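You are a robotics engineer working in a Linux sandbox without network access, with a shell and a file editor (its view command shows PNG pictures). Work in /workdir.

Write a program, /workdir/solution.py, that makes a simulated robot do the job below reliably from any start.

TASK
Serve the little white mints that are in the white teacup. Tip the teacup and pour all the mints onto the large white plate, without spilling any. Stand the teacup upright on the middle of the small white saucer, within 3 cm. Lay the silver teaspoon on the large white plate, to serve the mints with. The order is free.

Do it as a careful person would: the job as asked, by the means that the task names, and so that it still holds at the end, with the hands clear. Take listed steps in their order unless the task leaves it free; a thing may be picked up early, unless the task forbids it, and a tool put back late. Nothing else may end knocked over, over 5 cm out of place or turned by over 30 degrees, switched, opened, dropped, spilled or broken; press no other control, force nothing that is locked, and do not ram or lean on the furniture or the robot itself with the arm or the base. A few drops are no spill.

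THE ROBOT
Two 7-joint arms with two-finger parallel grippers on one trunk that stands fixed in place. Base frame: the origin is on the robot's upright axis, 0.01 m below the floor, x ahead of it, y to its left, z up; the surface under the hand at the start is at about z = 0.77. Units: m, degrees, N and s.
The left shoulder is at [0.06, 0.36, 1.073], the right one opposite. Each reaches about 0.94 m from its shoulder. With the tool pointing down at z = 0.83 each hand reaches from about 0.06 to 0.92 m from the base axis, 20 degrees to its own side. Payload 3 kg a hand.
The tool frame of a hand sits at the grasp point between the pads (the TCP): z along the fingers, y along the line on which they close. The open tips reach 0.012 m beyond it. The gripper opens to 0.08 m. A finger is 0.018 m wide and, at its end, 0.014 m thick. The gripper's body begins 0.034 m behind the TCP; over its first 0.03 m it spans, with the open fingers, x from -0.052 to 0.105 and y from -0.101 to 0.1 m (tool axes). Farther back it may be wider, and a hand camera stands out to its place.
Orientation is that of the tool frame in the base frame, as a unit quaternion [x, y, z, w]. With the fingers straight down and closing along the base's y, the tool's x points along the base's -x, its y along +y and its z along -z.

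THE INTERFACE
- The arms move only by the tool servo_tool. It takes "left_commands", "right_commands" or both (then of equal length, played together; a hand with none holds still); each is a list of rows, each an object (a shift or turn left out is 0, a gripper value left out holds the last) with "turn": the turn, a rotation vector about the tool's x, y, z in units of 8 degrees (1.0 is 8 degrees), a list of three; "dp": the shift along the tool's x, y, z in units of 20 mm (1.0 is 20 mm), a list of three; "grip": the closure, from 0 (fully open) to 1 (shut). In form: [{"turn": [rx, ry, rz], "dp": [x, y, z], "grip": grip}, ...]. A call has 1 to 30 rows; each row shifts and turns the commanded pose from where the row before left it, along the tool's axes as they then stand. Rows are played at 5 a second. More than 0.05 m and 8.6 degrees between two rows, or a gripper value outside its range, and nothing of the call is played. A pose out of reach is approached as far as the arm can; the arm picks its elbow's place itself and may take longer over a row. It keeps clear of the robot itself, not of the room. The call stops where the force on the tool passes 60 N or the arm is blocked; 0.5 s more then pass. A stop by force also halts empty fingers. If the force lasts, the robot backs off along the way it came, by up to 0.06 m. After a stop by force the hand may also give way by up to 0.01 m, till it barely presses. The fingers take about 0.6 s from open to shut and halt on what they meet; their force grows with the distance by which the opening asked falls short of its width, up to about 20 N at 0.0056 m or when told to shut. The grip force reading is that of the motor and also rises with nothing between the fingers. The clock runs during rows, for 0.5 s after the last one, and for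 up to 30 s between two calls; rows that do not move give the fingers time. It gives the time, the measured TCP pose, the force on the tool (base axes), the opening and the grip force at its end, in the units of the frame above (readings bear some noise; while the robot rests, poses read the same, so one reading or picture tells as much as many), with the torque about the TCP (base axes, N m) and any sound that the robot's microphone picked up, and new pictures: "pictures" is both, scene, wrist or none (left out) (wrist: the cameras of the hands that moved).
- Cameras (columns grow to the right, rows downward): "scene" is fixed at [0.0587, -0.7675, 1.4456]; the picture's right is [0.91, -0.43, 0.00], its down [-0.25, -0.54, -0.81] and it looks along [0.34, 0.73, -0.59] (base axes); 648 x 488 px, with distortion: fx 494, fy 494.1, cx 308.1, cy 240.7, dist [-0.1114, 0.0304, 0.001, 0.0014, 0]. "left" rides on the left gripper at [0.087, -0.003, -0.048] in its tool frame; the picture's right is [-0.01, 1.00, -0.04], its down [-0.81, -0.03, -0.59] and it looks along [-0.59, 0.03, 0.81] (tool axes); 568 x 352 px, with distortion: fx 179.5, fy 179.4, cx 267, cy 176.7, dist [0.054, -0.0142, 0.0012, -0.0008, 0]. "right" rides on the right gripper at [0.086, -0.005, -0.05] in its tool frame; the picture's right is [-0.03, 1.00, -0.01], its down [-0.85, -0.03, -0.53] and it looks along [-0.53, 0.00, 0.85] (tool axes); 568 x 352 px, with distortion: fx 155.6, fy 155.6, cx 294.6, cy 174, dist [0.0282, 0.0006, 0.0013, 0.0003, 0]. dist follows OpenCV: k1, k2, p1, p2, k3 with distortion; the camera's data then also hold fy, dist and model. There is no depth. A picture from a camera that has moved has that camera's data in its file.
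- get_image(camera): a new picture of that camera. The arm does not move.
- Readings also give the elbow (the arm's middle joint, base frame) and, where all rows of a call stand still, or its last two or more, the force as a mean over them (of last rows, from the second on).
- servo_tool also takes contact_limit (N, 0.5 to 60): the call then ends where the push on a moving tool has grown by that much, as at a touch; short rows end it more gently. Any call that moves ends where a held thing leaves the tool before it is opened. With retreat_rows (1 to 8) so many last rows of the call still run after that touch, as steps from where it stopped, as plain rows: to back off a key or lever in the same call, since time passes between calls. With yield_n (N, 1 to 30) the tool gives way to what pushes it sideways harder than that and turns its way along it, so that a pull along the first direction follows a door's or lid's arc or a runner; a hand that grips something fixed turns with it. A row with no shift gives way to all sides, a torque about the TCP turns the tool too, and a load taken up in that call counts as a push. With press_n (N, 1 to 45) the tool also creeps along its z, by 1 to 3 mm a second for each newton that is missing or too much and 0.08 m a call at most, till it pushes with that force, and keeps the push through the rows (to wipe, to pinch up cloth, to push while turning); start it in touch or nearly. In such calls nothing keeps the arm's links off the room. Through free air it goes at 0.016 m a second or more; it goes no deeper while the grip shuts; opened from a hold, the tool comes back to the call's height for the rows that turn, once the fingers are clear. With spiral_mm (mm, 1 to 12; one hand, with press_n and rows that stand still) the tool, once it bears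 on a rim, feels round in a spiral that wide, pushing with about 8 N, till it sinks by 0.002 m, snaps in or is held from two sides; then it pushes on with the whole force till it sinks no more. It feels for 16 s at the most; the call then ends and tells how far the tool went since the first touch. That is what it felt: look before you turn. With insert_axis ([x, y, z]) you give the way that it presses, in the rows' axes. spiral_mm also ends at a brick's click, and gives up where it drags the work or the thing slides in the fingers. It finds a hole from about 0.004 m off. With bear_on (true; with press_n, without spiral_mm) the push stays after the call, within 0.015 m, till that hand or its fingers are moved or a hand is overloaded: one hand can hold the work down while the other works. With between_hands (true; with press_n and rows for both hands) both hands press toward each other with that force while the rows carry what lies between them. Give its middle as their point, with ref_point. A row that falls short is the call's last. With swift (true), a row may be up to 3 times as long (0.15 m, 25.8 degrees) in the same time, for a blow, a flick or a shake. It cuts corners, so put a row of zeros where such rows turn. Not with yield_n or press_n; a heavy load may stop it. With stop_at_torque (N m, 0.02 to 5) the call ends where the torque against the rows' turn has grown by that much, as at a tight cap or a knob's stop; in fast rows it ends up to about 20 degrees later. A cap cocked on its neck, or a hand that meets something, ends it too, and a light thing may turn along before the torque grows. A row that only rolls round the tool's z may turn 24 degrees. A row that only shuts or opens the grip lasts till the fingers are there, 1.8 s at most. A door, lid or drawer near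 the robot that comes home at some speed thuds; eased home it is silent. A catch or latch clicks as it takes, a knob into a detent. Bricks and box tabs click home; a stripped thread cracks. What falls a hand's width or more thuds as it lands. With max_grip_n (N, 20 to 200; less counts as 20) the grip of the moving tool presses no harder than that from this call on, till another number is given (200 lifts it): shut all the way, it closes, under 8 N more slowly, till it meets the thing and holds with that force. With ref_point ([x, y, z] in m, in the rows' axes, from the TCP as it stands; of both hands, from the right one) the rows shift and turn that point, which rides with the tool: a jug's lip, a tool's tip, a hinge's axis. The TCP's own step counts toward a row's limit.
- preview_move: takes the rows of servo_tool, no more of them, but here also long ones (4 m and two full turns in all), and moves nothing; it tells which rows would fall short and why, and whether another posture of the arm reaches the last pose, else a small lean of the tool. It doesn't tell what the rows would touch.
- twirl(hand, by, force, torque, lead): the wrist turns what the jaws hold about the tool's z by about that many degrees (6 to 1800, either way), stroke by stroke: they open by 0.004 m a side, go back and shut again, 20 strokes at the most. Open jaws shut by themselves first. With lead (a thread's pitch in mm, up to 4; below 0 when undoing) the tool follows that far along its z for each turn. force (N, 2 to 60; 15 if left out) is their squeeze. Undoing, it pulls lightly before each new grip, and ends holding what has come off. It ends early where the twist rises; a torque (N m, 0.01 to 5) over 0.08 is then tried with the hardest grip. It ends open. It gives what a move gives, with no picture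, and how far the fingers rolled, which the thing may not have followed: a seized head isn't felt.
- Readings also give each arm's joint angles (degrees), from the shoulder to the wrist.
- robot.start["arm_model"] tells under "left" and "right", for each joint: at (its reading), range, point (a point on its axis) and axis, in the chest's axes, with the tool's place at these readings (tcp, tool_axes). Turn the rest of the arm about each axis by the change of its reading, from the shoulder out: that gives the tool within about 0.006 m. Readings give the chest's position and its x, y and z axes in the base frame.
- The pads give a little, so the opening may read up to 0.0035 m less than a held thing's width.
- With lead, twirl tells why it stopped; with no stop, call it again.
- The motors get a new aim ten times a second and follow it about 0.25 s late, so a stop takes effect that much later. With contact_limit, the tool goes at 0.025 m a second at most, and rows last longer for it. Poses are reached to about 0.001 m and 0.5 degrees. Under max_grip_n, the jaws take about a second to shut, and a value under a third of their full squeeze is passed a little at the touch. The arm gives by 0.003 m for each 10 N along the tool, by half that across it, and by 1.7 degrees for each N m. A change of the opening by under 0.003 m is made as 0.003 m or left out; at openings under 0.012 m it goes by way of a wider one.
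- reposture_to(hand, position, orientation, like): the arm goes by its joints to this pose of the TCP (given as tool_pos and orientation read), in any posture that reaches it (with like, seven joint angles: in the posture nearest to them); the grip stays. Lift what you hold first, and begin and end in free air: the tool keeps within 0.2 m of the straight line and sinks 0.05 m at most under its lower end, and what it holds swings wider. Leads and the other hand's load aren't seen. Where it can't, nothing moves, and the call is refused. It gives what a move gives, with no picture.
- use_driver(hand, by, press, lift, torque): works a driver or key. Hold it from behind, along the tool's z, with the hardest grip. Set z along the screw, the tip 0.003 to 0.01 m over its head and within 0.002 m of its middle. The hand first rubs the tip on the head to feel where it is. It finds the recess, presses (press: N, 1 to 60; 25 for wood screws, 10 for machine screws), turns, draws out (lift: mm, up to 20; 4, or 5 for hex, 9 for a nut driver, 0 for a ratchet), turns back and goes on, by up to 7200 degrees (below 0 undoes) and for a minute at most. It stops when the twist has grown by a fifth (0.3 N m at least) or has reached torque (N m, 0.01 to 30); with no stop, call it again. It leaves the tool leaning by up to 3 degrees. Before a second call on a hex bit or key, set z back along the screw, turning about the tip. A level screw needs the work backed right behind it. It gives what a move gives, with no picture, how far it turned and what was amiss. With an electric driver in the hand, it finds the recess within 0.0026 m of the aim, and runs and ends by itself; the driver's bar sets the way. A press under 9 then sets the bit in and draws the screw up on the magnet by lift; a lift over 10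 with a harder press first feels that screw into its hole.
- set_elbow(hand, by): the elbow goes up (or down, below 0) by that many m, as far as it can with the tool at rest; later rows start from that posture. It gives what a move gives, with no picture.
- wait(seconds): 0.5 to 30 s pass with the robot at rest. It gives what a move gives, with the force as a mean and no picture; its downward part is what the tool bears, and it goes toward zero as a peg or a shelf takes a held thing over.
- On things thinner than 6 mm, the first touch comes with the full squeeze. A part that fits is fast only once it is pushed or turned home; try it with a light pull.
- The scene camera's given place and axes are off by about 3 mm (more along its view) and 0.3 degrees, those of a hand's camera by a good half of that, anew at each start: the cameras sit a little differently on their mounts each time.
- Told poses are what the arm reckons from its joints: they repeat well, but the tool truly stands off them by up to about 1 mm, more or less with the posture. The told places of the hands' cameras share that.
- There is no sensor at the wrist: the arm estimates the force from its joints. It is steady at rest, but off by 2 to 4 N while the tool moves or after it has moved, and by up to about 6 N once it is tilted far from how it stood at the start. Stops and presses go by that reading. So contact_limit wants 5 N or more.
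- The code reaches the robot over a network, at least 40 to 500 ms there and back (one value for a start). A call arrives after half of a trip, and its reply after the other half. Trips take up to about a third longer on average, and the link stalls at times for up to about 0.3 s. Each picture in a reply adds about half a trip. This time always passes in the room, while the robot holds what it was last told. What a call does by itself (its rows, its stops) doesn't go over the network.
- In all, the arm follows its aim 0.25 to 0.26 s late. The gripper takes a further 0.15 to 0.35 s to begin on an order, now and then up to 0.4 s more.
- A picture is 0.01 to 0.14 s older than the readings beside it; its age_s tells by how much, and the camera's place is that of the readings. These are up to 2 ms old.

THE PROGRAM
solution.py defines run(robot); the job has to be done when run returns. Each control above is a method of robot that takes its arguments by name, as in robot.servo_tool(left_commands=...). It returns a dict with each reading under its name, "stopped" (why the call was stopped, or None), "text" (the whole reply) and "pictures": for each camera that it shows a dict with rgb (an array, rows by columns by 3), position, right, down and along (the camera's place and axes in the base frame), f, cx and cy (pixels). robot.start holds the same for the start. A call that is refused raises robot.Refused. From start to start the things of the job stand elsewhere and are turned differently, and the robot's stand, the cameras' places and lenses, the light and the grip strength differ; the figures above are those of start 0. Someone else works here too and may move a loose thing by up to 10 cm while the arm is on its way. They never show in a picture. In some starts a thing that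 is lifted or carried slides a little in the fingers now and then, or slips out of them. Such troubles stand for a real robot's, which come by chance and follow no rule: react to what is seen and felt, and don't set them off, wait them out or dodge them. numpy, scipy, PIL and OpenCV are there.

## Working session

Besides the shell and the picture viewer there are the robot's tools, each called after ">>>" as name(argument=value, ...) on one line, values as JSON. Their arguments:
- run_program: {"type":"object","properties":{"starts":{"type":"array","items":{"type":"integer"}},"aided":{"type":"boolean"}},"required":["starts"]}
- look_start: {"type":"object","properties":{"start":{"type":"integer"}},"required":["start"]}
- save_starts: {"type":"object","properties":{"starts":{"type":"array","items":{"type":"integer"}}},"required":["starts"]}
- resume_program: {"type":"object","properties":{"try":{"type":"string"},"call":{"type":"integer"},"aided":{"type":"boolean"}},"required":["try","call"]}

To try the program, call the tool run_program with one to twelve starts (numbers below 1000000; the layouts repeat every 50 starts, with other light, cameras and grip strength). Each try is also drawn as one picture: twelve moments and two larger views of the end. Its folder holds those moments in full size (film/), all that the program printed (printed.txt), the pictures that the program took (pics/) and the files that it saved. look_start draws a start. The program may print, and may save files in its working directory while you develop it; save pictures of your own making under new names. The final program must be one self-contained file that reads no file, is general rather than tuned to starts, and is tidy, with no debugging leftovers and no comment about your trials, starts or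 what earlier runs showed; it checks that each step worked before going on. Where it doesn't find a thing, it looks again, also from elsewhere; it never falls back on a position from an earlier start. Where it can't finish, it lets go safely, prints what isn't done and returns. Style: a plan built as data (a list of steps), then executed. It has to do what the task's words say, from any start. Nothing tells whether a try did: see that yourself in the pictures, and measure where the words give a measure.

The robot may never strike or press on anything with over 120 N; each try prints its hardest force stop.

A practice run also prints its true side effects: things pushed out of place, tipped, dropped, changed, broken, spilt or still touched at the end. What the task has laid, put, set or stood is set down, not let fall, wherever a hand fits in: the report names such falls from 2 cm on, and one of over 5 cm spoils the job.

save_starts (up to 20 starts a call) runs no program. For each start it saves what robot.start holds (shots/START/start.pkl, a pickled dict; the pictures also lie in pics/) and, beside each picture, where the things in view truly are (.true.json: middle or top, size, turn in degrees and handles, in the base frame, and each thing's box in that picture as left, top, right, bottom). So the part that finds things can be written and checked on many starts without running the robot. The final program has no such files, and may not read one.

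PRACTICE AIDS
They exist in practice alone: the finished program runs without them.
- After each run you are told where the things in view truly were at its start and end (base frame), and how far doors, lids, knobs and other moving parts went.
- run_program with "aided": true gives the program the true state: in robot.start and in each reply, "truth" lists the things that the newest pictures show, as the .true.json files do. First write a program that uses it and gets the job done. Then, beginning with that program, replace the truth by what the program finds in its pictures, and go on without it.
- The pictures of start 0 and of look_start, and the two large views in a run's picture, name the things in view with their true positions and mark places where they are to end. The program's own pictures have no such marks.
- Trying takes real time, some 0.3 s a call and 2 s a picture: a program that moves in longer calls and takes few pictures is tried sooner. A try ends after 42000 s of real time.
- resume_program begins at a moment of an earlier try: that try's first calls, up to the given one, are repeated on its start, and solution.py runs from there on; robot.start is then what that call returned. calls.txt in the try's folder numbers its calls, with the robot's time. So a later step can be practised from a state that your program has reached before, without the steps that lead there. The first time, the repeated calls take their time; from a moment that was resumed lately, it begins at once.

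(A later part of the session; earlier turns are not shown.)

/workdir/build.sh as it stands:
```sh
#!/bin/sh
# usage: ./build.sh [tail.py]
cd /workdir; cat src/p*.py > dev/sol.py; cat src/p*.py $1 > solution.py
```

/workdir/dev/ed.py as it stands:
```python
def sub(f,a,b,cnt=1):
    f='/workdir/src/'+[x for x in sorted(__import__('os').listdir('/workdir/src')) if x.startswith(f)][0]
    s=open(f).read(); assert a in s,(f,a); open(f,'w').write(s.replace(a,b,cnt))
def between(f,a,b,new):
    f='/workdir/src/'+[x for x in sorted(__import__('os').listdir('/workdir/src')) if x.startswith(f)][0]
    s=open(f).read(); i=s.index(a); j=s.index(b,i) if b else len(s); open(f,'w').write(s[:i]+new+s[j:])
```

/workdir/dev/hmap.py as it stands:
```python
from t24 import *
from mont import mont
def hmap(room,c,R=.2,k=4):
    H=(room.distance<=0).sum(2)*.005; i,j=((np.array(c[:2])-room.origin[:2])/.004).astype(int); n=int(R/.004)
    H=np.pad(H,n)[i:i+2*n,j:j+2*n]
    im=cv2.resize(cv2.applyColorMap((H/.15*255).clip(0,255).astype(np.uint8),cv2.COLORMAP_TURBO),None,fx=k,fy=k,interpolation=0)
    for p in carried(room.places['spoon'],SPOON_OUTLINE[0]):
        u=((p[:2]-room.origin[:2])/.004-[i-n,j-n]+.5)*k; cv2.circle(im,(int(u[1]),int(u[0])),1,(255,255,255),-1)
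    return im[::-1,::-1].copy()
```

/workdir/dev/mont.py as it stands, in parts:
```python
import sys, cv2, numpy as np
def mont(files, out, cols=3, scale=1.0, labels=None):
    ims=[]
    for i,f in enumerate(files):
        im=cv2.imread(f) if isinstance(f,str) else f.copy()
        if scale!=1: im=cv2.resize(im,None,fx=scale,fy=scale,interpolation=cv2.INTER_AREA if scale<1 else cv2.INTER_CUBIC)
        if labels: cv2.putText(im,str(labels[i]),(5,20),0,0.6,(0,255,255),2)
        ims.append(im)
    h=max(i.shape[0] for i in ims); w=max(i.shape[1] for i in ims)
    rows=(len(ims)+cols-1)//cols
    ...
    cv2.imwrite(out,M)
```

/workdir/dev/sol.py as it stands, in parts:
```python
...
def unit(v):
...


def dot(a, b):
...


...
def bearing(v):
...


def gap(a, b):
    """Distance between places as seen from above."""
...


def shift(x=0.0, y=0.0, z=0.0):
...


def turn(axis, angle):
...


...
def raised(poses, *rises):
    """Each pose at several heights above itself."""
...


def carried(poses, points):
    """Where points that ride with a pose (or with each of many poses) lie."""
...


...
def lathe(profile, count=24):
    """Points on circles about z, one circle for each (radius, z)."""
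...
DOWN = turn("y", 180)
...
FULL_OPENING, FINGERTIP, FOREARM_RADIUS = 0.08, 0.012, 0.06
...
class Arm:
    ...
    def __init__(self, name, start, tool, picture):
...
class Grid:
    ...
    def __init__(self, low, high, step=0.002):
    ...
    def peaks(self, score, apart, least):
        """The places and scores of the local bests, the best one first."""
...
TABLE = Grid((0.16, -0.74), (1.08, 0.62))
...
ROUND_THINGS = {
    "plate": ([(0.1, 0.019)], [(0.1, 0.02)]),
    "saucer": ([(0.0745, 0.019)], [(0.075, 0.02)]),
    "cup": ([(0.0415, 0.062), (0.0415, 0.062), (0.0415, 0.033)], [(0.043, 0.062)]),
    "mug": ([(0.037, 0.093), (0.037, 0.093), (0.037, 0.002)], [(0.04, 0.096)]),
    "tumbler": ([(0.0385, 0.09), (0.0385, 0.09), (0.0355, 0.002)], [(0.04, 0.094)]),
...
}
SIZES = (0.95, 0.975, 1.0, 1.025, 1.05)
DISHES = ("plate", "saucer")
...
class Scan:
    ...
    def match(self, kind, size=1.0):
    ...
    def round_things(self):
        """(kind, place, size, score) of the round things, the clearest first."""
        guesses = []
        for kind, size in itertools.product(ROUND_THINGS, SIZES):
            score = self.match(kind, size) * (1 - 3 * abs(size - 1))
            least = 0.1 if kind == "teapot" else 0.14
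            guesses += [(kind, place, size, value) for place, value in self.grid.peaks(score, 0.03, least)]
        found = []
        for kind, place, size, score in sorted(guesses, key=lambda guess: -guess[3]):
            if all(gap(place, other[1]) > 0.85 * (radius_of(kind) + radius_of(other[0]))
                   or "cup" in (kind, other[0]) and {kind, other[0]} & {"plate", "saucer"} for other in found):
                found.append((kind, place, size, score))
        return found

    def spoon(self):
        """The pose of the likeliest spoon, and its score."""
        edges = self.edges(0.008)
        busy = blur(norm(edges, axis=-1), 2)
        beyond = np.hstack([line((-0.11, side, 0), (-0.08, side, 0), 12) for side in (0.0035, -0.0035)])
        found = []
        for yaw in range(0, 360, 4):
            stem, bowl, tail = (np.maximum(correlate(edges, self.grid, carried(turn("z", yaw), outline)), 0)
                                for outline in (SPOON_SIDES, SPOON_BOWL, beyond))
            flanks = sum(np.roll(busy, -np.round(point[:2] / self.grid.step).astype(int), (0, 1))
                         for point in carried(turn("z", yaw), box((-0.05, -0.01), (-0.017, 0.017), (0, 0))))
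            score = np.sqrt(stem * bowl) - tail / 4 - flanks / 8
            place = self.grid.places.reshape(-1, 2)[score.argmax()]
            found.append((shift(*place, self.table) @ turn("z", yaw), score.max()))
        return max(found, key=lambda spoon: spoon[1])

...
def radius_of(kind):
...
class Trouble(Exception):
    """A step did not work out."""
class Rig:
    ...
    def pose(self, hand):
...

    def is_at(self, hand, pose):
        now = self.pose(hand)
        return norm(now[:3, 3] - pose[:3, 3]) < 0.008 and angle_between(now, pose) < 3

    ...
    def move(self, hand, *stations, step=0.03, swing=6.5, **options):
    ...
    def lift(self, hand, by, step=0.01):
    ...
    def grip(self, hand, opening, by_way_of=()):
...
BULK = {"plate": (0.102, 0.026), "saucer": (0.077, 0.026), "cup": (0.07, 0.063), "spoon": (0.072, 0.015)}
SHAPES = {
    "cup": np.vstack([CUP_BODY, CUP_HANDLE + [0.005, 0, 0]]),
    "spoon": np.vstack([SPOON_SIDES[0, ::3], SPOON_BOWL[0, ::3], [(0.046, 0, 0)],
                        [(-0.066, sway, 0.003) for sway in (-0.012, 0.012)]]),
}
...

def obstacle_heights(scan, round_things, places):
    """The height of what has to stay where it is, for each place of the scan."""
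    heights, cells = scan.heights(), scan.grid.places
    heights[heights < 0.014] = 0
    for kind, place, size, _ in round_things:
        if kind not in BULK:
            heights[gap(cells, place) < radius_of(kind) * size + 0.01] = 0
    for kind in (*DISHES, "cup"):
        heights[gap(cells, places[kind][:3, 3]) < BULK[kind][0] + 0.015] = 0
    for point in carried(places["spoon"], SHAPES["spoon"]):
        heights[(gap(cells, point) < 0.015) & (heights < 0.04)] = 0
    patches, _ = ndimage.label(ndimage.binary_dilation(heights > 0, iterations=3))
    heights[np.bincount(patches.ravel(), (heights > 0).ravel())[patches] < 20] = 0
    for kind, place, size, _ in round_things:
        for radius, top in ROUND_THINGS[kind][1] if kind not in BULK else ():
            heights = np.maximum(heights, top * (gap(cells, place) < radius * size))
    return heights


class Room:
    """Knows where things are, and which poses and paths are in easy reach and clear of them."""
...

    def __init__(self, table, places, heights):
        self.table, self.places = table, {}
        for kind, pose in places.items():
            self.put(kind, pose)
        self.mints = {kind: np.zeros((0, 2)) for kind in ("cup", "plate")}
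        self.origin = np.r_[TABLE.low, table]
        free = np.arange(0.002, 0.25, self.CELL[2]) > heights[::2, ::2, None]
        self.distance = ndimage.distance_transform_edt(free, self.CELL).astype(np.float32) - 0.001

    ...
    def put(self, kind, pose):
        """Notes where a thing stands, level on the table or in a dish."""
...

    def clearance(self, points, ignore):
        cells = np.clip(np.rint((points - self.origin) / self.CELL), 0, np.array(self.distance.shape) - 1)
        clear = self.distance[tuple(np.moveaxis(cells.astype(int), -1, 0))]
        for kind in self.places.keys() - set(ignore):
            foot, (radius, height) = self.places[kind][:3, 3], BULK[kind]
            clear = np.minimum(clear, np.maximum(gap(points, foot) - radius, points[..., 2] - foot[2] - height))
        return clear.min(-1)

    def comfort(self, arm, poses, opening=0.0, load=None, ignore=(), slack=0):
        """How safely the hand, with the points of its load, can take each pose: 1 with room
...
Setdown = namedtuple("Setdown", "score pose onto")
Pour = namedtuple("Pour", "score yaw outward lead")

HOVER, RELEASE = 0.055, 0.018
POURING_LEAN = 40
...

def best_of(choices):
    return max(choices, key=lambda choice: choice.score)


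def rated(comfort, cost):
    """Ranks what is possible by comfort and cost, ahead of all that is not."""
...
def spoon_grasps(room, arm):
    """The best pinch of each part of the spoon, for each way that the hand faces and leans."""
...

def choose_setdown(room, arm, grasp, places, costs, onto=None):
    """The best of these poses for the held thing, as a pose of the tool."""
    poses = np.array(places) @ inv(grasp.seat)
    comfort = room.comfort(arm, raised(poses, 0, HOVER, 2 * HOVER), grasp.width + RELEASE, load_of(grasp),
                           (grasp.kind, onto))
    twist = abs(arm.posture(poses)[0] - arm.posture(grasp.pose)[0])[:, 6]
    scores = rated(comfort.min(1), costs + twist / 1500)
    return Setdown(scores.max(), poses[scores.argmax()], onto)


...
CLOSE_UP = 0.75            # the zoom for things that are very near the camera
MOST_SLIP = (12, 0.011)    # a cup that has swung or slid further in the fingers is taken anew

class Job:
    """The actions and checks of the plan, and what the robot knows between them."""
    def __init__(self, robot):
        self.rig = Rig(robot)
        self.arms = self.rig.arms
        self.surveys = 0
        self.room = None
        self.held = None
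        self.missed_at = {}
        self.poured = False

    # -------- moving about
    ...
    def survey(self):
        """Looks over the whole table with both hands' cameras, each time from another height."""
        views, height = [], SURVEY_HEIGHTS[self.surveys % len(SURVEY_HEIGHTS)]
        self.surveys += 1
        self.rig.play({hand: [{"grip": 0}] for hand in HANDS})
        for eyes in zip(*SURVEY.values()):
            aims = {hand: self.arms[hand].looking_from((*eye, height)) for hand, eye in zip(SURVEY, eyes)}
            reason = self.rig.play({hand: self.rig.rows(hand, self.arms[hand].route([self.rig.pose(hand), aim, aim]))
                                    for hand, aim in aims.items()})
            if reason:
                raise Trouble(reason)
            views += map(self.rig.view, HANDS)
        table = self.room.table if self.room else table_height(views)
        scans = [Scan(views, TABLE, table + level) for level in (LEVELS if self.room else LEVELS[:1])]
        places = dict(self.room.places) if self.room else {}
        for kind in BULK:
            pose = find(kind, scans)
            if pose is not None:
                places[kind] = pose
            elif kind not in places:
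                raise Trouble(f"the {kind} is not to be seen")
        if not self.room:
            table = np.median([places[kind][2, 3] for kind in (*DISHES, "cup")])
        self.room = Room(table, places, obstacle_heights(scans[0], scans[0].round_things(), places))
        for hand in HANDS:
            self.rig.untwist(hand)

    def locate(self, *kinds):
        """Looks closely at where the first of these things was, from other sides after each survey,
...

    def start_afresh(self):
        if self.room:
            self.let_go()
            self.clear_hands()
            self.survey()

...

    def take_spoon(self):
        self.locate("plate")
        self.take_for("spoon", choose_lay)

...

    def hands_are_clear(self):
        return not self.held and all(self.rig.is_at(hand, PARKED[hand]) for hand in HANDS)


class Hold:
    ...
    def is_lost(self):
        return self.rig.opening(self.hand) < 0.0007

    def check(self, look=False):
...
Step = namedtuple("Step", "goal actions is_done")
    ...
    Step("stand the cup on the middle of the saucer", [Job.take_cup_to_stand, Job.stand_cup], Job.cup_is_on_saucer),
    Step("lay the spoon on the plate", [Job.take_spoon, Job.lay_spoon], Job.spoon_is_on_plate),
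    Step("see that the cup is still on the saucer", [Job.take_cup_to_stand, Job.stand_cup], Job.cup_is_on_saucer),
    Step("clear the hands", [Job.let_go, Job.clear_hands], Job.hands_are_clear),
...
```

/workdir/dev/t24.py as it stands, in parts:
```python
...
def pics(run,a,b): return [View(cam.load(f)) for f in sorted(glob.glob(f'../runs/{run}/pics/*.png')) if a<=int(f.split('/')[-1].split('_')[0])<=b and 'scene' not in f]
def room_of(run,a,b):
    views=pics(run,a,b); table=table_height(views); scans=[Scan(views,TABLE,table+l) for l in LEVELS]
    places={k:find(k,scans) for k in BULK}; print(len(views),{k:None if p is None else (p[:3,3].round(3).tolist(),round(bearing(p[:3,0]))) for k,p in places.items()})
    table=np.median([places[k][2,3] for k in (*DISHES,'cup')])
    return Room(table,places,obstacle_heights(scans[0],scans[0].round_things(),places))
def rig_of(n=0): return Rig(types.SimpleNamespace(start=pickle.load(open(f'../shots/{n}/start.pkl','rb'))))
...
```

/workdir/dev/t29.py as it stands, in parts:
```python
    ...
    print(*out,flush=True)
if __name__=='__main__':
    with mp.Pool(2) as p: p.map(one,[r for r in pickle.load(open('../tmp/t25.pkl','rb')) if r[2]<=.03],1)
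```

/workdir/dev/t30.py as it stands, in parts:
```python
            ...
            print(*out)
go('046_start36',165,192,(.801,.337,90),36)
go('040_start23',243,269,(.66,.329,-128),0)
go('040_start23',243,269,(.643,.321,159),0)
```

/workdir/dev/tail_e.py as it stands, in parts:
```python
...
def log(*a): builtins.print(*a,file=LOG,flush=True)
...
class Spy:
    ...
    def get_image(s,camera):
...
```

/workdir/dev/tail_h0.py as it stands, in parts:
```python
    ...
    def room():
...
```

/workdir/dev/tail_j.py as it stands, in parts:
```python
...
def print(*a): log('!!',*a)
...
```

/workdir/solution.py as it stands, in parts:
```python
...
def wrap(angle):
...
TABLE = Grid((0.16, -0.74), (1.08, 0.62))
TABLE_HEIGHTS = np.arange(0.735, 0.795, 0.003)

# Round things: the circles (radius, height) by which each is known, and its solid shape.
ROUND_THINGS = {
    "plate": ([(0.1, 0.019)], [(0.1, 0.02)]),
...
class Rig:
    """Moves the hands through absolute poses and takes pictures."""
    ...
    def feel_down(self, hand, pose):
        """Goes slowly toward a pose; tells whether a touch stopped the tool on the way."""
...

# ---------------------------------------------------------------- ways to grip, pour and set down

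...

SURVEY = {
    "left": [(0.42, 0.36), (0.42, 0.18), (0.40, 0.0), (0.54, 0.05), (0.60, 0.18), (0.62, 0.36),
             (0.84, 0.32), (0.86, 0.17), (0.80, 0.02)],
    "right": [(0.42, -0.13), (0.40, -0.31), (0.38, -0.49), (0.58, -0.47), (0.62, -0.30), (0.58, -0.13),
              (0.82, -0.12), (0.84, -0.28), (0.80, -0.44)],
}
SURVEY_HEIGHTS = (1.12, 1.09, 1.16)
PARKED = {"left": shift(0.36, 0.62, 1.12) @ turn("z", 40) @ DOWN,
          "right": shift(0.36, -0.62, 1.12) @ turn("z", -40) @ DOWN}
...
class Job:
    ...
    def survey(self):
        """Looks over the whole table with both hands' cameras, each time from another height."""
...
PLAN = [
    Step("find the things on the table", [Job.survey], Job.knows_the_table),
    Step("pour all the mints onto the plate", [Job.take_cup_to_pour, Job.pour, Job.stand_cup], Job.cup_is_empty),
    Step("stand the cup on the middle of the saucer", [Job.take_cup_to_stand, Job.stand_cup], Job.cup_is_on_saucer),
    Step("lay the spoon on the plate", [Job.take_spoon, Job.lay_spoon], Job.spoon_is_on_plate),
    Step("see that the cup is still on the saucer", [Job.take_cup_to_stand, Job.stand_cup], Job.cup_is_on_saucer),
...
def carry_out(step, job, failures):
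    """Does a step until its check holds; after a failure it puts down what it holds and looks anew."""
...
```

```bash
cd /workdir && rm -rf tmp/src_v2 && cp -r src tmp/src_v2 && cd dev && python - <<'E'
from ed import *
sub('p4','''SIZES = (0.95,''','''RoundThing = namedtuple("RoundThing", "kind place size score")
SIZES = (0.95,''')
between('p4','''        """(kind, place, size, score) of the round things''','''    def spoon(self):''','''        """The round things in view, the clearest first."""
        guesses = []
        for kind, size in itertools.product(ROUND_THINGS, SIZES):
            score = self.match(kind, size) * (1 - 3 * abs(size - 1))
            least = 0.1 if kind == "teapot" else 0.14
            guesses += [RoundThing(kind, place, size, value) for place, value in self.grid.peaks(score, 0.03, least)]
        found = []
        for new in sorted(guesses, key=lambda guess: -guess.score):
            if all(gap(new.place, old.place) > 0.85 * (radius_of(new.kind) + radius_of(old.kind))
                   or {new.kind, old.kind} in ({"cup", "plate"}, {"cup", "saucer"}) for old in found):
                found.append(new)
        return found

''')
between('p6','def obstacle_heights','''    for kind in (*DISHES, "cup"):''','''def obstacle_heights(scan, neighbours, places):
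    """The height of what is no part of the job, for each place of the scan."""
    heights, cells = scan.heights(), scan.grid.places
    heights[heights < 0.014] = 0
    for kind, place, size, _ in neighbours:
        heights[gap(cells, place) < radius_of(kind) * size + 0.01] = 0
''')
sub('p6','''    for kind, place, size, _ in round_things:
        for radius, top in ROUND_THINGS[kind][1] if kind not in BULK else ():
''','''    for kind, place, size, _ in neighbours:
        for radius, top in ROUND_THINGS[kind][1]:
''')
sub('p6','''    def __init__(self, table, places, heights):
        self.table, self.places = table, {}
''','''    def __init__(self, table, places, heights, neighbours=()):
        self.table, self.places, self.heights, self.neighbours = table, {}, heights, neighbours
''')
sub('p6','''    def clearance(self, points, ignore):
''','''    def neighbour_at(self, place):
        return next((thing for thing in self.neighbours if gap(thing.place, place) < 0.02), None)

    def heights_of(self, neighbour, reach):
        """The part of the heights that belongs to one neighbour and its handle."""
        own = gap(TABLE.places, neighbour.place) < reach
        for other in self.neighbours:
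            if other is not neighbour:
                own &= gap(TABLE.places, other.place) > radius_of(other.kind) * other.size
        return self.heights * own

    def clearance(self, points, ignore):
''')
sub('p7','''Pour = namedtuple("Pour", "score yaw outward lead")
''','''Pour = namedtuple("Pour", "score yaw outward lead")
Slide = namedtuple("Slide", "score hand neighbour pose opening by")
''')
sub('p7','''

def best_of(choices):''','''
# Neighbours that can be slid out of the way: the radius and height of the pinch, its opening, and how far
# the thing reaches out with its handle.
SLIDABLE = {"mug": (0.037, 0.082, 0.032, 0.085), "tumbler": (0.038, 0.079, 0.032, 0.05),
            "timer": (0.0, 0.115, FULL_OPENING, 0.04)}


def best_of(choices):''')
sub('p7','''def choose_setdown(room''','''def spoon_access(room, arms):
    return max(grasp.score for arm in arms.values() for grasp in spoon_grasps(room, arm))


def choose_slide(room, arms, neighbour, home=None):
    """The best way to slide a neighbour home or, with none given, on a clear line far from the spoon."""
    radius, height, opening, reach = SLIDABLE[neighbour.kind]
    own = room.heights_of(neighbour, reach)
    handle = own * (gap(TABLE.places, neighbour.place) > radius_of(neighbour.kind) + 0.005)
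    before, under_way = (Room(room.table, room.places, room.heights - own + kept) for kept in (handle, 0))
    poses = np.array([shift(*neighbour.place, room.table + height) @ turn("z", around) @ shift(y=side) @ DOWN
                      for around in range(0, 360, 15) for side in (radius, -radius)])
    shares = np.linspace(0.2, 1, 5)[:, None]
    if home is None:
        spoon = carried(room.places["spoon"], SHAPES["spoon"])
        away = neighbour.place - spoon[gap(spoon, neighbour.place).argmin(), :2]
        body = np.insert(TABLE.places[own > 0], 2, room.table + 0.01, axis=1)
        moves = [(by[:2], 2 - 12 * dot(by[:2], unit(away))) for by in lathe([(0.05, 0), (0.08, 0), (0.12, 0)])
                 if dot(by[:2], away) > 0
                 and under_way.clearance(body + (shares * by)[:, None], ("spoon",)).min() > 0.006]
    else:
        moves = [(home - neighbour.place, 0)]
    slides = [Slide(-1, None, neighbour, None, opening, np.zeros(2))]
    for arm, (by, cost) in itertools.product(arms.values(), moves):
        way = np.array([shift(*part) @ poses for part in shares * by] + [shift(*by, HOVER) @ poses])
        scores = rated(np.minimum(before.comfort(arm, raised(poses, 0, HOVER), opening).min(1),
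                                  under_way.comfort(arm, way, opening).min(0)), cost)
        slides.append(Slide(scores.max(), arm.name, neighbour, poses[scores.argmax()], opening, by))
    return best_of(slides)


def room_after(room, slide):
    own = room.heights_of(slide.neighbour, SLIDABLE[slide.neighbour.kind][-1])
    moved = ndimage.shift(own, slide.by / TABLE.step, order=0)
    return Room(room.table, room.places, np.maximum(room.heights - own, moved))


def choose_setdown(room''')
sub('p8','''        self.room = Room(table, places, obstacle_heights(scans[0], scans[0].round_things(), places))
''','''        neighbours = [thing for thing in scans[0].round_things() if thing.kind not in BULK]
        self.room = Room(table, places, obstacle_heights(scans[0], neighbours, places), neighbours)
''')
sub('p8','''        self.missed_at = {}
''','''        self.missed_at = {}
        self.slid_aside = []    # (home, place) of each neighbour that is to be put back
''')
sub('p8','''    def start_afresh(self):
''','''    def slide(self, slide):
        """Draws a neighbour over the table by its top, and notes where it ends up."""
        hand, (kind, place, *_) = slide.hand, slide.neighbour
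        if slide.score <= 0:
            raise Trouble(f"no hand can get at the {kind}")
        self.rig.grip(hand, slide.opening)
        self.go(hand, shift(z=HOVER) @ slide.pose)
        self.rig.move(hand, slide.pose, step=0.005, contact_limit=8)
        try:
            self.rig.grip(hand, 0)
            if self.rig.is_empty(hand):
                raise Trouble(f"the fingers got no hold on the {kind}")
            self.rig.move(hand, shift(*slide.by) @ slide.pose, step=0.004, contact_limit=15)
        finally:
            home, _ = self.slid_aside.pop()
            self.slid_aside.append((home, place + (self.rig.pose(hand) - slide.pose)[:2, 3]))
            self.rig.grip(hand, slide.opening)
            self.rig.lift(hand, HOVER)
        self.start_afresh()

    def start_afresh(self):
''')
sub('p8','''    def take_spoon(self):
''','''    def make_room_for_spoon(self):
        """Where the spoon is hemmed in, slides aside the neighbour that is most in the way."""
        self.locate("spoon")
        access = spoon_access(self.room, self.arms)
        if access > HEMMED_IN:
            return
        slides = [choose_slide(self.room, self.arms, thing) for thing in self.room.neighbours
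                  if thing.kind in SLIDABLE and gap(thing.place, self.room.places["spoon"][:3, 3]) < 0.17]
        slides = [slide._replace(score=spoon_access(room_after(self.room, slide), self.arms))
                  for slide in slides if slide.score > 0]
        if slides and best_of(slides).score > max(3 * access, 0.005):
            slide = best_of(slides)
            self.slid_aside.append((slide.neighbour.place, slide.neighbour.place))
            self.slide(slide)

    def slide_neighbour_back(self):
        home, place = self.slid_aside[-1]
        neighbour = self.room.neighbour_at(place)
        if neighbour is None or neighbour.kind not in SLIDABLE:
            raise Trouble("it is not to be seen")
        self.slide(choose_slide(self.room, self.arms, neighbour, home))

    def take_spoon(self):
''')
sub('p8','''    def hands_are_clear(self):
''','''    def neighbours_are_back(self):
        while self.slid_aside and self.room.neighbour_at(self.slid_aside[-1][0]):
            self.slid_aside.pop()
        return not self.slid_aside

    def hands_are_clear(self):
''')
sub('p8','''MOST_SLIP = (12''','''HEMMED_IN = 0.05           # a spoon whose best grasp scores less needs more room
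MOST_SLIP = (12''')
sub('p8','''        return self.rig.opening(self.hand) < 0.0007
''','''        return self.rig.is_empty(self.hand)
''')
sub('p5','''    def is_at(self, hand, pose):
''','''    def is_empty(self, hand):
        return self.opening(hand) < 0.0007

    def is_at(self, hand, pose):
''')
sub('p8','''    Step("lay the spoon on the plate", [Job.take_spoon, Job.lay_spoon], Job.spoon_is_on_plate),
''','''    Step("lay the spoon on the plate", [Job.make_room_for_spoon, Job.take_spoon, Job.lay_spoon], Job.spoon_is_on_plate),
    Step("put back what was slid aside", [Job.slide_neighbour_back], Job.neighbours_are_back),
''')
E
cd .. && ./build.sh && cd dev && python - <<'E'
import re
s=open('t24.py').read()
s=s.replace("def room_of(run,a,b):","def room_of(run,a,b,spoon=None):").replace("    return Room(table,places,obstacle_heights(scans[0],scans[0].round_things(),places))","    if spoon: places['spoon']=shift(*spoon[:2],table)@turn('z',spoon[2])\n    N=[t for t in scans[0].round_things() if t.kind not in BULK]\n    return Room(table,places,obstacle_heights(scans[0],N,places),N)")
s=s.replace("; print(len(views),{k:None if p is None else (p[:3,3].round(3).tolist(),round(bearing(p[:3,0]))) for k,p in places.items()})","")
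open('t24.py','w').write(s)
E
cat > t31.py <<'E'
from hmap import *
import time
def go(room,rig):
    room.put('cup',room.places['saucer']); A=rig.arms; t0=time.time(); print('access %.3f'%spoon_access(room,A))
    for t in room.neighbours:
        if t.kind in SLIDABLE and gap(t.place,room.places['spoon'][:3,3])<.17:
            s=choose_slide(room,A,t); print('  ',t.kind,t.place,'%.2f'%s.score,s.hand,s.by,s.score>0 and ('yaw %d'%bearing(s.pose[:3,1]),'%.3f'%spoon_access(room_after(room,s),A)),round(time.time()-t0))
if __name__=='__main__':
    go(room_of('046_start36',165,192),rig_of(36))
    for sp in((.66,.329,-128),(.643,.321,159),(.74,.278,86)): go(room_of('040_start23',243,269,sp),rig_of(0))
E
python t31.py
```

```text
access -0.000
   tumbler [0.72 0.33] 0.57 left [-0.12  0.  ] ('yaw 135', '0.227') 6
   mug [0.74 0.44] 0.57 left [-0.08  0.08] ('yaw 135', '0.023') 9
   timer [0.78 0.22] 0.56 left [-0.03 -0.12] ('yaw 90', '-0.000') 13
access 0.000
   tumbler [0.65 0.24] 0.40 left [-0.03 -0.12] ('yaw 75', '0.000') 5
   mug [0.64 0.38] 0.57 left [-0.1   0.06] ('yaw 165', '0.447') 9
access -0.001
   tumbler [0.65 0.24] 0.57 left [-0.08 -0.08] ('yaw 90', '0.000') 5
   mug [0.64 0.38] 0.42 left [0.12 0.03] ('yaw 120', '0.106') 8
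access 0.014
   tumbler [0.65 0.24] 0.42 left [-0.12 -0.03] ('yaw 90', '0.379') 5
   mug [0.64 0.38] 0.57 left [-0.1   0.06] ('yaw 165', '0.125') 8
```

```bash
cd /workdir && cat dev/tail_e.py > dev/tail_k.py && cat >> dev/tail_k.py <<'E'
def watch_slides():
    _slide,_grip=Job.slide,Rig.grip
    def slide(job,s):
        log('S',s.neighbour.kind,s.neighbour.place,'size',s.neighbour.size,'%.2f'%s.neighbour.score,'sc %.2f'%s.score,s.hand,'by',s.by,'dir',s.score>0 and round(wrap(bearing(s.by)-bearing(s.pose[:3,1]))))
        def peek(tag):
            r=job.rig.robot.get_image(camera=s.hand); d=(job.rig.pose(s.hand)-s.pose)[:2,3]; at=s.neighbour.place+d
            T=[t for t in r['truth'] if 'centre' in t and 'foot_top_z' in t and s.neighbour.kind in t['name']]
            t=min(T,key=lambda t:gap(t['centre'],at)) if T else None
            log('S   ',tag,'op',job.rig.opening(s.hand),'F',job.rig.readings[s.hand+'_wrist_force'],t and (((t['centre'][:2]-at)*1000).round(),t['yaw'],t.get('tilt'),((np.array(t['foot_top_z'])-job.room.table)*1000).round()))
        def grip(rig,hand,opening,**k):
            low=abs(rig.pose(hand)[2,3]-s.pose[2,3])<.01
            if low: peek('down' if opening==0 else 'slid')
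            _grip(rig,hand,opening,**k)
            if low: peek('shut' if opening==0 else 'open')
        Rig.grip=grip
        try: _slide(job,s)
        finally: Rig.grip=_grip
    Job.slide=slide
watch_slides()
E
cp dev/tail_k.py dev/tail_l.py; cat >> dev/tail_l.py <<'E'
def _run(robot):
    job=Job(robot); job.survey(); sp=job.room.places['spoon'][:3,3]
    for p in [t.place for t in sorted(job.room.neighbours,key=lambda t:gap(t.place,sp)) if t.kind in SLIDABLE][:3]:
        try:
            t=job.room.neighbour_at(p)
            if t is None: log('S lost',p); continue
            s=choose_slide(job.room,job.arms,t); job.slid_aside.append((t.place,t.place)); job.slide(s)
        except Trouble as e: log('S !!',e); job.start_afresh()
        log('S back',carry_out(PLAN[4],job,(Trouble,robot.Refused)))
E
./build.sh dev/tail_l.py
```

```text
(no output)
```

>>> run_program(starts=[36,13,9,73], aided=true)

```text
start 36: the program ran to its end; ended at 778 s after 339 calls; force stops 0; side effects: none; picture: runs/048_start36/film.png
truly, at the start (base frame, m): teacup middle [0.607, 0.14, 0.797], turned 54.0 degrees; side plate middle [0.418, -0.383, 0.776], turned 54.0 degrees; saucer top [0.457, 0.392, 0.772], turned -60.0 degrees; teaspoon middle [0.802, 0.337, 0.773], turned 90.0 degrees; tea timer middle [0.778, 0.22, 0.829], turned 139.0 degrees; tumbler middle [0.724, 0.328, 0.812], turned 96.0 degrees; saucer middle [0.457, 0.392, 0.776], turned -60.0 degrees; mug middle [0.72, 0.435, 0.813], turned -156.0 degrees; poetry book middle [0.693, -0.334, 0.797], turned 132.0 degrees; travel book middle [0.693, -0.334, 0.777], turned 145.0 degrees
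truly, at the end (base frame, m): teacup middle [0.607, 0.14, 0.797], turned 54.0 degrees; side plate middle [0.418, -0.383, 0.776], turned 54.0 degrees; saucer top [0.457, 0.392, 0.772], turned -60.0 degrees; teaspoon middle [0.802, 0.337, 0.773], turned 90.0 degrees; poetry book middle [0.693, -0.334, 0.797], turned 132.0 degrees; travel book middle [0.693, -0.334, 0.777], turned 145.0 degrees; tea timer middle [0.779, 0.22, 0.829], turned 138.0 degrees; napkin middle [0.688, -0.582, 0.768], its own corners [[0.795, -0.677, 0.766], [0.795, -0.671, 0.768], [0.788, -0.673, 0.769], [0.784, -0.676, 0.77]], 26% lying open; lid middle [1.0, -0.395, 0.854], turned 90.0 degrees; wooden tray middle [0.968, -0.024, 0.796], turned 90.0 degrees; sponge middle [0.878, -0.644, 0.782]; biscuit tin middle [1.0, -0.395, 0.808], turned 90.0 degrees; tumbler middle [0.723, 0.329, 0.812], turned 93.0 degrees; spray bottle middle [1.028, -0.625, 0.901], turned -170.0 degrees; sugar bowl lid middle [0.905, 0.325, 0.842], turned 124.0 degrees; lid middle [1.012, 0.283, 0.873], turned 90.0 degrees
truly, parts that move: kettle lid turns from 0 (shut) to 82 (open) degrees: -0 at the start, -0 to -0 on the way, -0 at the end

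start 13: the program ran to its end; ended at 776 s after 335 calls; force stops 0; side effects: none; picture: runs/048_start13/film.png
truly, at the start (base frame, m): teacup middle [0.676, -0.067, 0.795], turned 111.0 degrees; side plate middle [0.434, -0.337, 0.774], turned -23.0 degrees; saucer top [0.48, 0.213, 0.77], turned 138.0 degrees; teaspoon middle [0.755, 0.194, 0.771], turned 125.0 degrees; tumbler middle [0.641, 0.138, 0.81], turned 65.0 degrees; tea timer middle [0.759, 0.092, 0.822], turned 98.0 degrees; saucer middle [0.48, 0.213, 0.774], turned 138.0 degrees; sugar bowl lid middle [0.859, 0.222, 0.84], turned 108.0 degrees; poetry book middle [0.694, -0.437, 0.796], turned 74.0 degrees; travel book middle [0.694, -0.437, 0.776], turned 87.0 degrees; mug middle [0.72, 0.388, 0.811], turned -159.0 degrees; sugar bowl middle [0.859, 0.222, 0.796], turned 108.0 degrees
truly, at the end (base frame, m): teacup middle [0.676, -0.067, 0.795], turned 111.0 degrees; side plate middle [0.434, -0.337, 0.774], turned -23.0 degrees; saucer top [0.48, 0.213, 0.77], turned 138.0 degrees; teaspoon middle [0.755, 0.194, 0.771], turned 125.0 degrees; tea timer middle [0.758, 0.093, 0.822], turned 99.0 degrees; poetry book middle [0.694, -0.437, 0.796], turned 74.0 degrees; travel book middle [0.694, -0.437, 0.776], turned 87.0 degrees; tumbler middle [0.643, 0.135, 0.81], turned 64.0 degrees; sugar bowl lid middle [0.859, 0.222, 0.84], turned 108.0 degrees; lid middle [0.975, -0.498, 0.852], turned 139.0 degrees; lid middle [0.997, 0.176, 0.871], turned 112.0 degrees; sugar bowl middle [0.859, 0.222, 0.796], turned 108.0 degrees; biscuit tin middle [0.975, -0.498, 0.806], turned 139.0 degrees; tea tin middle [0.997, 0.176, 0.82], turned 112.0 degrees; napkin middle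 [0.704, -0.71, 0.766], its own corners [[0.815, -0.801, 0.764], [0.814, -0.795, 0.766], [0.807, -0.798, 0.767], [0.804, -0.801, 0.768]], 26% lying open; wooden tray middle [0.967, -0.144, 0.793], turned 91.0 degrees
truly, parts that move: kettle lid turns from 0 (shut) to 82 (open) degrees: -0 at the start, -0 to -0 on the way, -0 at the end

start 9: the program ran to its end; ended at 826 s after 339 calls; force stops 0; side effects: none; picture: runs/048_start9/film.png
truly, at the start (base frame, m): teacup middle [0.595, -0.097, 0.791], turned 126.0 degrees; side plate middle [0.378, -0.453, 0.77], turned -163.0 degrees; saucer top [0.418, 0.127, 0.766], turned -33.0 degrees; teaspoon middle [0.785, 0.215, 0.767], turned 77.0 degrees; poetry book middle [0.642, -0.489, 0.792], turned 97.0 degrees; saucer middle [0.418, 0.127, 0.77], turned -33.0 degrees; tumbler middle [0.685, 0.169, 0.806], turned 53.0 degrees; travel book middle [0.642, -0.489, 0.772], turned 110.0 degrees; tea timer middle [0.749, 0.003, 0.821], turned 108.0 degrees; mug middle [0.702, 0.296, 0.808], turned -153.0 degrees
truly, at the end (base frame, m): teacup middle [0.595, -0.097, 0.791], turned 126.0 degrees; side plate middle [0.378, -0.453, 0.77], turned -163.0 degrees; saucer top [0.418, 0.127, 0.766], turned -33.0 degrees; teaspoon middle [0.785, 0.215, 0.767], turned 77.0 degrees; tea timer middle [0.75, 0.002, 0.821], turned 108.0 degrees; poetry book middle [0.642, -0.489, 0.792], turned 97.0 degrees; travel book middle [0.642, -0.489, 0.772], turned 110.0 degrees; sugar bowl lid middle [0.891, 0.161, 0.836], turned 40.0 degrees; tumbler middle [0.684, 0.173, 0.806], turned 53.0 degrees; lid middle [0.894, -0.599, 0.848], turned 43.0 degrees; sugar bowl middle [0.891, 0.161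, 0.793], turned 40.0 degrees; biscuit tin middle [0.894, -0.599, 0.803], turned 43.0 degrees; lid middle [1.031, 0.089, 0.867], turned 82.0 degrees; mug middle [0.703, 0.296, 0.808], turned -158.0 degrees; tea tin middle [1.031, 0.089, 0.817], turned 82.0 degrees; wooden tray middle [0.913, -0.198, 0.791], turned 83.0 degrees
truly, parts that move: kettle lid turns from 0 (shut) to 82 (open) degrees: -0 at the start, -0 to -0 on the way, -0 at the end

start 73: the program ran to its end; ended at 902 s after 342 calls; force stops 0; side effects: none; picture: runs/048_start73/film.png
truly, at the start (base frame, m): teacup middle [0.328, 0.055, 0.786], turned -70.0 degrees; side plate middle [0.407, -0.372, 0.765], turned -94.0 degrees; saucer top [0.349, 0.243, 0.761], turned -95.0 degrees; teaspoon middle [0.743, 0.276, 0.762], turned 86.0 degrees; tea timer middle [0.706, 0.045, 0.813], turned 45.0 degrees; tumbler middle [0.65, 0.242, 0.801], turned 130.0 degrees; mug middle [0.633, 0.365, 0.802], turned -115.0 degrees; sugar bowl lid middle [0.867, 0.238, 0.831], turned 91.0 degrees; sugar bowl middle [0.867, 0.238, 0.787], turned 91.0 degrees; poetry book middle [0.704, -0.419, 0.786], turned 43.0 degrees
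truly, at the end (base frame, m): teacup middle [0.328, 0.055, 0.786], turned -70.0 degrees; side plate middle [0.407, -0.372, 0.765], turned -94.0 degrees; saucer top [0.349, 0.243, 0.761], turned -95.0 degrees; teaspoon middle [0.743, 0.276, 0.762], turned 86.0 degrees; tea timer middle [0.706, 0.045, 0.813], turned 45.0 degrees; poetry book middle [0.704, -0.419, 0.786], turned 43.0 degrees; travel book middle [0.704, -0.419, 0.766], turned 56.0 degrees; lid middle [0.936, -0.492, 0.843], turned 89.0 degrees; sugar bowl lid middle [0.867, 0.238, 0.831], turned 91.0 degrees; biscuit tin middle [0.936, -0.492, 0.797], turned 89.0 degrees; tumbler middle [0.653, 0.241, 0.801], turned 126.0 degrees; sugar bowl middle [0.867, 0.238, 0.787], turned 91.0 degrees; lid middle [1.019, 0.175, 0.862], turned 81.0 degrees; wooden tray middle [0.91, -0.121, 0.784], turned 89.0 degrees; spray bottle trigger middle [0.996, -0.717, 0.98], turned to -0.0 degrees (shut 0.0, open 20.0); tea tin middle [1.019, 0.175, 0.811], turned 81.0 degrees
truly, parts that move: kettle lid turns from 0 (shut) to 82 (open) degrees: -0 at the start, -0 to -0 on the way, -0 at the end; spray bottle trigger turns from 0 (shut) to 20 (open) degrees: -0 at the start, -0 to -0 on the way, -0 at the end
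```

```bash
cd /workdir && cat > dev/stab.py <<'E'
import sys,glob,re
for f in sorted(glob.glob('/workdir/runs/%s*/log.txt'%sys.argv[1])):
    print(f.split('/')[-2],end='')
    for l in open(f):
        l=re.sub(r'\s+',' ',l.replace('array','')).replace('[ ','[')
        if re.match(r'S (mug|tumbler|timer)',l): print('\n',re.sub(r'\[.*?\] size','',l[2:],1),end='')
        elif l.startswith(('S shut','S slid','S open','S down')):
            m=re.match(r'S (\w+) op ([\d.]+) F (\[.*?\]) \(\((\[.*?\])\), (\S+), (\S+), \((\[.*?\])',l)
            if not m: print('|',l[2:6],'?',end=''); continue
            k=m[1]; print('|',{'down':'y%s top%s'%(m[5],m[7].split(',')[1]),'shut':'op'+m[2],'slid':'F'+m[3]+' t'+m[6],'open':'y%s t%s'%(m[5],m[6])}[k],end=' ')
        elif l.startswith(('S !!','S lost','!!','Trace')) or l.startswith('S back F'): print('\n',l[:150],end='')
    print()
E
python dev/stab.py 048
```

```text
048_start13
 timer  1.0 0.31 sc 0.48 left by [-0.104 -0.06 ] dir -150 | y98.0 top 117.] | op0.0555 | F[0.3, 0.4, 3.7] t1 | y99.0 t0 
 timer  1.0 0.29 sc 1.00 left by [0.102 0.06 ] dir 150 | y99.0 top 117.] | op0.0555 | F[-2.0, -2.8, 3.5] t0 | y99.0 t0 
 tumbler  1.0 0.52 sc 0.57 left by [-0.085 -0.085] dir 135 | y65.0 top 92.] | op0.005 | F[0.5, 0.3, 10.9] t1 | y65.0 t0 
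 S !! the left hand fell short of its aim 
 tumbler  1.0 0.53 sc 1.00 left by [0.084 0.08 ] dir -46 | y65.0 top 92.] | op0.005 | F[-1.2, -2.0, 10.6] t1 | y64.0 t0 
 !! Trying to put back what was slid aside: the left hand fell short of its aim 
 mug  1.0 0.36 sc 0.17 left by [-0.043 0.025] dir 60 | y-159.0 top 95.] | op0.005 | F[1.1, -1.7, 4.3] t1 | y-158.0 t0 
 mug  1.0 0.41 sc 1.00 left by [0.042 -0.022] dir -118 | y-158.0 top 95.] | op0.0053 | F[-0.6, -0.5, 4.1] t1 | y-160.0 t0 
048_start36
 tumbler  1.0 0.48 sc 0.57 left by [-0.12 0. ] dir 45 | y96.0 top 92.] | op0.0036 | F[-0.5, 0.6, 7.8] t1 | y95.0 t0 
 tumbler  1.0 0.54 sc 1.00 left by [0.122 -0.002] dir -136 | y95.0 top 92.] | op0.0036 | F[-2.9, -0.4, 8.7] t1 | y93.0 t0 
 timer  1.0 0.26 sc 0.56 left by [-0.031 -0.116] dir 165 | y139.0 top 126.] | op0.0515 | F[-1.0, 0.5, -1.1] t0 | y139.0 t0 
 timer  1.0 0.25 sc 1.00 left by [0.034 0.116] dir -16 | y139.0 top 126.] | op0.0515 | F[-1.4, -0.7, -0.6] t0 | y138.0 t0 
 mug  1.0 0.38 sc 0.57 left by [-0.104 0.06 ] dir 30 | y-156.0 top 95.] | op0.0054 | F[-0.2, -0.5, 3.1] t1 | y-155.0 t0 
 mug  1.0 0.46 sc 1.00 left by [0.104 -0.06 ] dir -150 | y-155.0 top 95.] | op0.005 | F[-1.3, 0.0, 5.1] t1 | y-154.0 t0 
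048_start73
 tumbler  1.0 0.47 sc 0.56 left by [-0.116 0.031] dir 0 | y130.0 top 95.] | op0.0041 | F[3.9, -0.4, 13.0] t0 | y130.0 t0 
 tumbler  1.0 0.48 sc 1.00 left by [0.11 -0.032] dir -166 | y130.0 top 95.] | op0.0052 | F[-2.3, 0.8, 5.2] t1 | y126.0 t0 
 mug  1.0 0.43 sc 0.57 left by [-0.104 0.06 ] dir -15 | y-115.0 top 98.] | op0.0059 | F[3.8, -3.5, 12.6] t0 | y-117.0 t0 
 mug  1.0 0.40 sc 1.00 left by [0.102 -0.062] dir 164 | y-117.0 top 98.] | op0.0059 | F[-3.4, 2.3, 3.9] t1 | y-121.0 t0 
 timer  1.0 0.32 sc 0.57 left by [-0.031 -0.116] dir 165 | y45.0 top 119.] | op0.0536 | F[0.6, 2.5, -0.1] t0 | y45.0 t0 
 timer  1.0 0.33 sc 1.00 left by [0.032 0.118] dir -15 | y45.0 top 119.] | op0.0536 | F[-0.6, -1.0, 1.0] t1 | y45.0 t0 
048_start9
 mug  1.0 0.42 sc 0.54 left by [-0.116 0.031] dir 75 | y-153.0 top 95.] | op0.0043 | F[0.5, -0.5, 9.1] t1 | y-154.0 t0 
 mug  1.0 0.35 sc 1.00 left by [0.114 -0.032] dir -106 | y-154.0 top 95.] | op0.0048 | F[-0.4, 1.2, 3.8] t1 | y-158.0 t0 
 tumbler  1.0 0.49 sc 0.57 left by [-0.116 0.031] dir 75 | y53.0 top 92.] | op0.0034 | F[3.1, 0.3, 9.8] t2 | y52.0 t0 
 tumbler  1.0 0.49 sc 1.00 left by [0.116 -0.034] dir -106 | y52.0 top 92.] | op0.0032 | F[-3.0, 1.1, 11.9] t2 | y53.0 t0 
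 timer  1.0 0.23 sc 0.16 left by [-0.069 -0.04 ] dir 120 | y108.0 top 121.] | op0.055 | F[-0.5, 1.5, -1.6] t0 | y108.0 t0 
 timer  1.0 0.27 sc 0.66 left by [0.07 0.04] dir -60 | y108.0 top 121.] | op0.055 | F[-1.4, 0.9, 0.5] t0 | y108.0 t0 /workdir/dev/stab.py:6: DeprecationWarning: 'count' is passed as positional argument
  if re.match(r'S (mug|tumbler|timer)',l): print('\n',re.sub(r'\[.*?\] size','',l[2:],1),end='')
```

```bash
cd /workdir/dev && sed -i 's/l\[2:\],1)/l[2:],count=1)/' stab.py && python - <<'E'
from ed import *
S='''SURVEY = {
    "left": [(0.42, 0.36), (0.42, 0.18), (0.40, 0.0), (0.54, 0.05), (0.60, 0.18), (0.62, 0.36),
             (0.84, 0.32), (0.86, 0.17), (0.80, 0.02)],
    "right": [(0.42, -0.13), (0.40, -0.31), (0.38, -0.49), (0.58, -0.47), (0.62, -0.30), (0.58, -0.13),
              (0.82, -0.12), (0.84, -0.28), (0.80, -0.44)],
}
SURVEY_HEIGHTS = (1.12, 1.09, 1.16)
'''
sub('p8',S,'')
sub('p4','''TABLE_HEIGHTS = np.arange(0.735, 0.795, 0.003)
''','''TABLE_HEIGHTS = np.arange(0.735, 0.795, 0.003)

# The places from which each hand's camera looks the table over.
'''+S)
between('p7','def choose_slide','def room_after','''def ways_aside(room, neighbour):
    """(shift, cost) of the clear lines that lead a neighbour away from the spoon, to a well surveyed spot."""
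    own = footprint(room, neighbour)
    rest = room.with_heights(room.heights - own)
    foot = np.insert(TABLE.places[own > 0], 2, room.table + 0.01, axis=1)
    spoon = carried(room.places["spoon"], SHAPES["spoon"])
    away = unit(neighbour.place - spoon[gap(spoon, neighbour.place).argmin(), :2])
    for by in lathe([(0.05, 0), (0.08, 0), (0.12, 0)]):
        gain = dot(by[:2], away)
        surveyed = gap(neighbour.place + by[:2], list(SURVEY.values())).min() < 0.16
        if gain > 0 and surveyed and rest.clearance(np.linspace(foot + by / 5, foot + by, 5), ("spoon",)).min() > 0.006:
            yield by[:2], 2 - 12 * gain


def choose_slide(room, arms, neighbour, ways):
    """The best pinch of a neighbour's top, and the best of these ways to slide it by that."""
    radius, height, opening, _ = SLIDABLE[neighbour.kind]
    own = footprint(room, neighbour)
    handle = own * (gap(TABLE.places, neighbour.place) > radius_of(neighbour.kind) + 0.005)
    before, under_way = (room.with_heights(room.heights - own + kept) for kept in (handle, 0))
    poses = np.array([shift(*neighbour.place, room.table + height) @ turn("z", around) @ shift(y=side) @ DOWN
                      for around in range(0, 360, 15) for side in (radius, -radius)])
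    slides = [Slide(-1, None, neighbour, None, opening, None)]
    for arm, (by, cost) in itertools.product(arms.values(), ways):
        way = np.array([shift(*part) @ poses for part in [*np.linspace(by / 5, by, 5), (*by, HOVER)]])
        scores = rated(np.minimum(before.comfort(arm, raised(poses, 0, HOVER), opening).min(1),
                                  under_way.comfort(arm, way, opening).min(0)), cost)
        slides.append(Slide(scores.max(), arm.name, neighbour, poses[scores.argmax()], opening, by))
    return best_of(slides)


''')
between('p7','def room_after','def choose_setdown','''def helpful_slides(room, arms):
    """The slides that open up a much better grasp of a hemmed-in spoon, scored by that grasp."""
    access = spoon_access(room, arms)
    for neighbour in room.neighbours if access < HEMMED_IN else ():
        if neighbour.kind in SLIDABLE and gap(neighbour.place, room.places["spoon"][:3, 3]) < 0.17:
            slide = choose_slide(room, arms, neighbour, ways_aside(room, neighbour))
            if slide.score > 0:
                own = footprint(room, neighbour)
                heights = np.maximum(room.heights - own, ndimage.shift(own, slide.by / TABLE.step, order=0))
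                score = spoon_access(room.with_heights(heights), arms)
                if score > max(2.5 * access, 0.005):
                    yield slide._replace(score=score)


''')
sub('p7','''def ways_aside(''','''def footprint(room, neighbour):
    """The part of the room's heights that belongs to one neighbour and its handle."""
    own = gap(TABLE.places, neighbour.place) < SLIDABLE[neighbour.kind].reach
    for other in room.neighbours:
        if other is not neighbour:
            own &= gap(TABLE.places, other.place) > radius_of(other.kind) * other.size
    return room.heights * own


def ways_aside(''')
between('p7','# Neighbours that can be slid','''

def best_of''','''# Neighbours that can be slid out of the way: where and how wide to pinch them, and how far they reach out.
Slidable = namedtuple("Slidable", "radius height opening reach")
SLIDABLE = {
    "mug": Slidable(0.037, 0.082, 0.032, 0.085),
    "tumbler": Slidable(0.038, 0.079, 0.032, 0.05),
    "timer": Slidable(0.0, 0.115, FULL_OPENING, 0.04),
}
HEMMED_IN = 0.08    # a spoon whose best grasp scores less needs more room
''')
between('p6','    def heights_of','    def clearance','''    def with_heights(self, heights):
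        return Room(self.table, self.places, heights)

''')
sub('p8','''HEMMED_IN = 0.05           # a spoon whose best grasp scores less needs more room
''','')
sub('p8','''        self.slid_aside = []    # (home, place) of each neighbour that is to be put back
''','''        self.slid_aside = {}    # home: present place, for each neighbour that is to be put back
''')
between('p8','    def slide(self, slide):','    def start_afresh','''    def slide(self, slide, home):
        """Draws a neighbour over the table by its top, notes where it ends up, and looks anew."""
        hand, (kind, place, *_) = slide.hand, slide.neighbour
        if slide.score <= 0:
            raise Trouble(f"no hand can get at the {kind}")
        self.rig.grip(hand, slide.opening)
        self.go(hand, shift(z=HOVER) @ slide.pose)
        self.rig.move(hand, slide.pose, step=0.005, contact_limit=8)
        self.rig.grip(hand, 0)
        try:
            if self.rig.is_empty(hand):
                raise Trouble(f"the fingers got no hold on the {kind}")
            eased = shift(z=0.004) @ slide.pose
            self.rig.move(hand, eased, shift(*slide.by) @ eased, step=0.004, contact_limit=15)
            self.rig.feel_down(hand, shift(*slide.by) @ slide.pose)
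        finally:
            self.slid_aside[home] = place + (self.rig.pose(hand) - slide.pose)[:2, 3]
            self.rig.grip(hand, slide.opening)
            self.rig.lift(hand, HOVER)
        self.start_afresh()

''')
between('p8','    def make_room_for_spoon','    def take_spoon','''    def make_room(self):
        """Where the spoon is hemmed in, slides aside the neighbour that is most in the way."""
        self.locate("spoon")
        slides = list(helpful_slides(self.room, self.arms))
        if slides:
            slide = best_of(slides)
            self.slide(slide, home=tuple(slide.neighbour.place))

    def slide_neighbour_back(self):
        home, place = list(self.slid_aside.items())[-1]
        neighbour = self.room.neighbour_at(place)
        if neighbour is None or neighbour.kind not in SLIDABLE:
            raise Trouble("it is not where it was left")
        self.slide(choose_slide(self.room, self.arms, neighbour, [(home - neighbour.place, 0)]), home)

''')
between('p8','    def neighbours_are_back','    def hands_are_clear','''    def neighbours_are_back(self):
        while self.slid_aside and self.room.neighbour_at(list(self.slid_aside)[-1]):
            self.slid_aside.popitem()
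        return not self.slid_aside

''')
sub('p8','Job.make_room_for_spoon','Job.make_room')
sub('p7','ways to grip, pour and set down','ways to grip, slide, pour and set down')
E
sed -i 's/def slide(job,s):/def slide(job,s,home):/; s/_slide(job,s)$/_slide(job,s,home)/' tail_k.py; cd .. && ./build.sh && awk 'length>120{print FILENAME": "FNR}' solution.py; cd dev && cat > t31.py <<'E'
from hmap import *
import time
def go(room,rig):
    room.put('cup',room.places['saucer']); A=rig.arms; t0=time.time()
    print('access %.3f'%spoon_access(room,A),[(s.neighbour.kind,s.by.round(2).tolist(),round(s.score,2)) for s in helpful_slides(room,A)],round(time.time()-t0),flush=True)
if __name__=='__main__':
    go(room_of('046_start36',165,192),rig_of(36))
    for sp in((.66,.329,-128),(.643,.321,159),(.74,.278,86)): go(room_of('040_start23',243,269,sp),rig_of(0))
E
python t31.py
```

```text
access -0.000 [('tumbler', [-0.12, 0.0], 0.23), ('mug', [-0.1, 0.06], 0.02)] 15
access 0.000 [('mug', [-0.1, 0.06], 0.45)] 11
access -0.001 [('mug', [0.12, 0.03], 0.11)] 11
access 0.014 [('tumbler', [-0.12, -0.03], 0.38), ('mug', [-0.1, 0.06], 0.12)] 11
```

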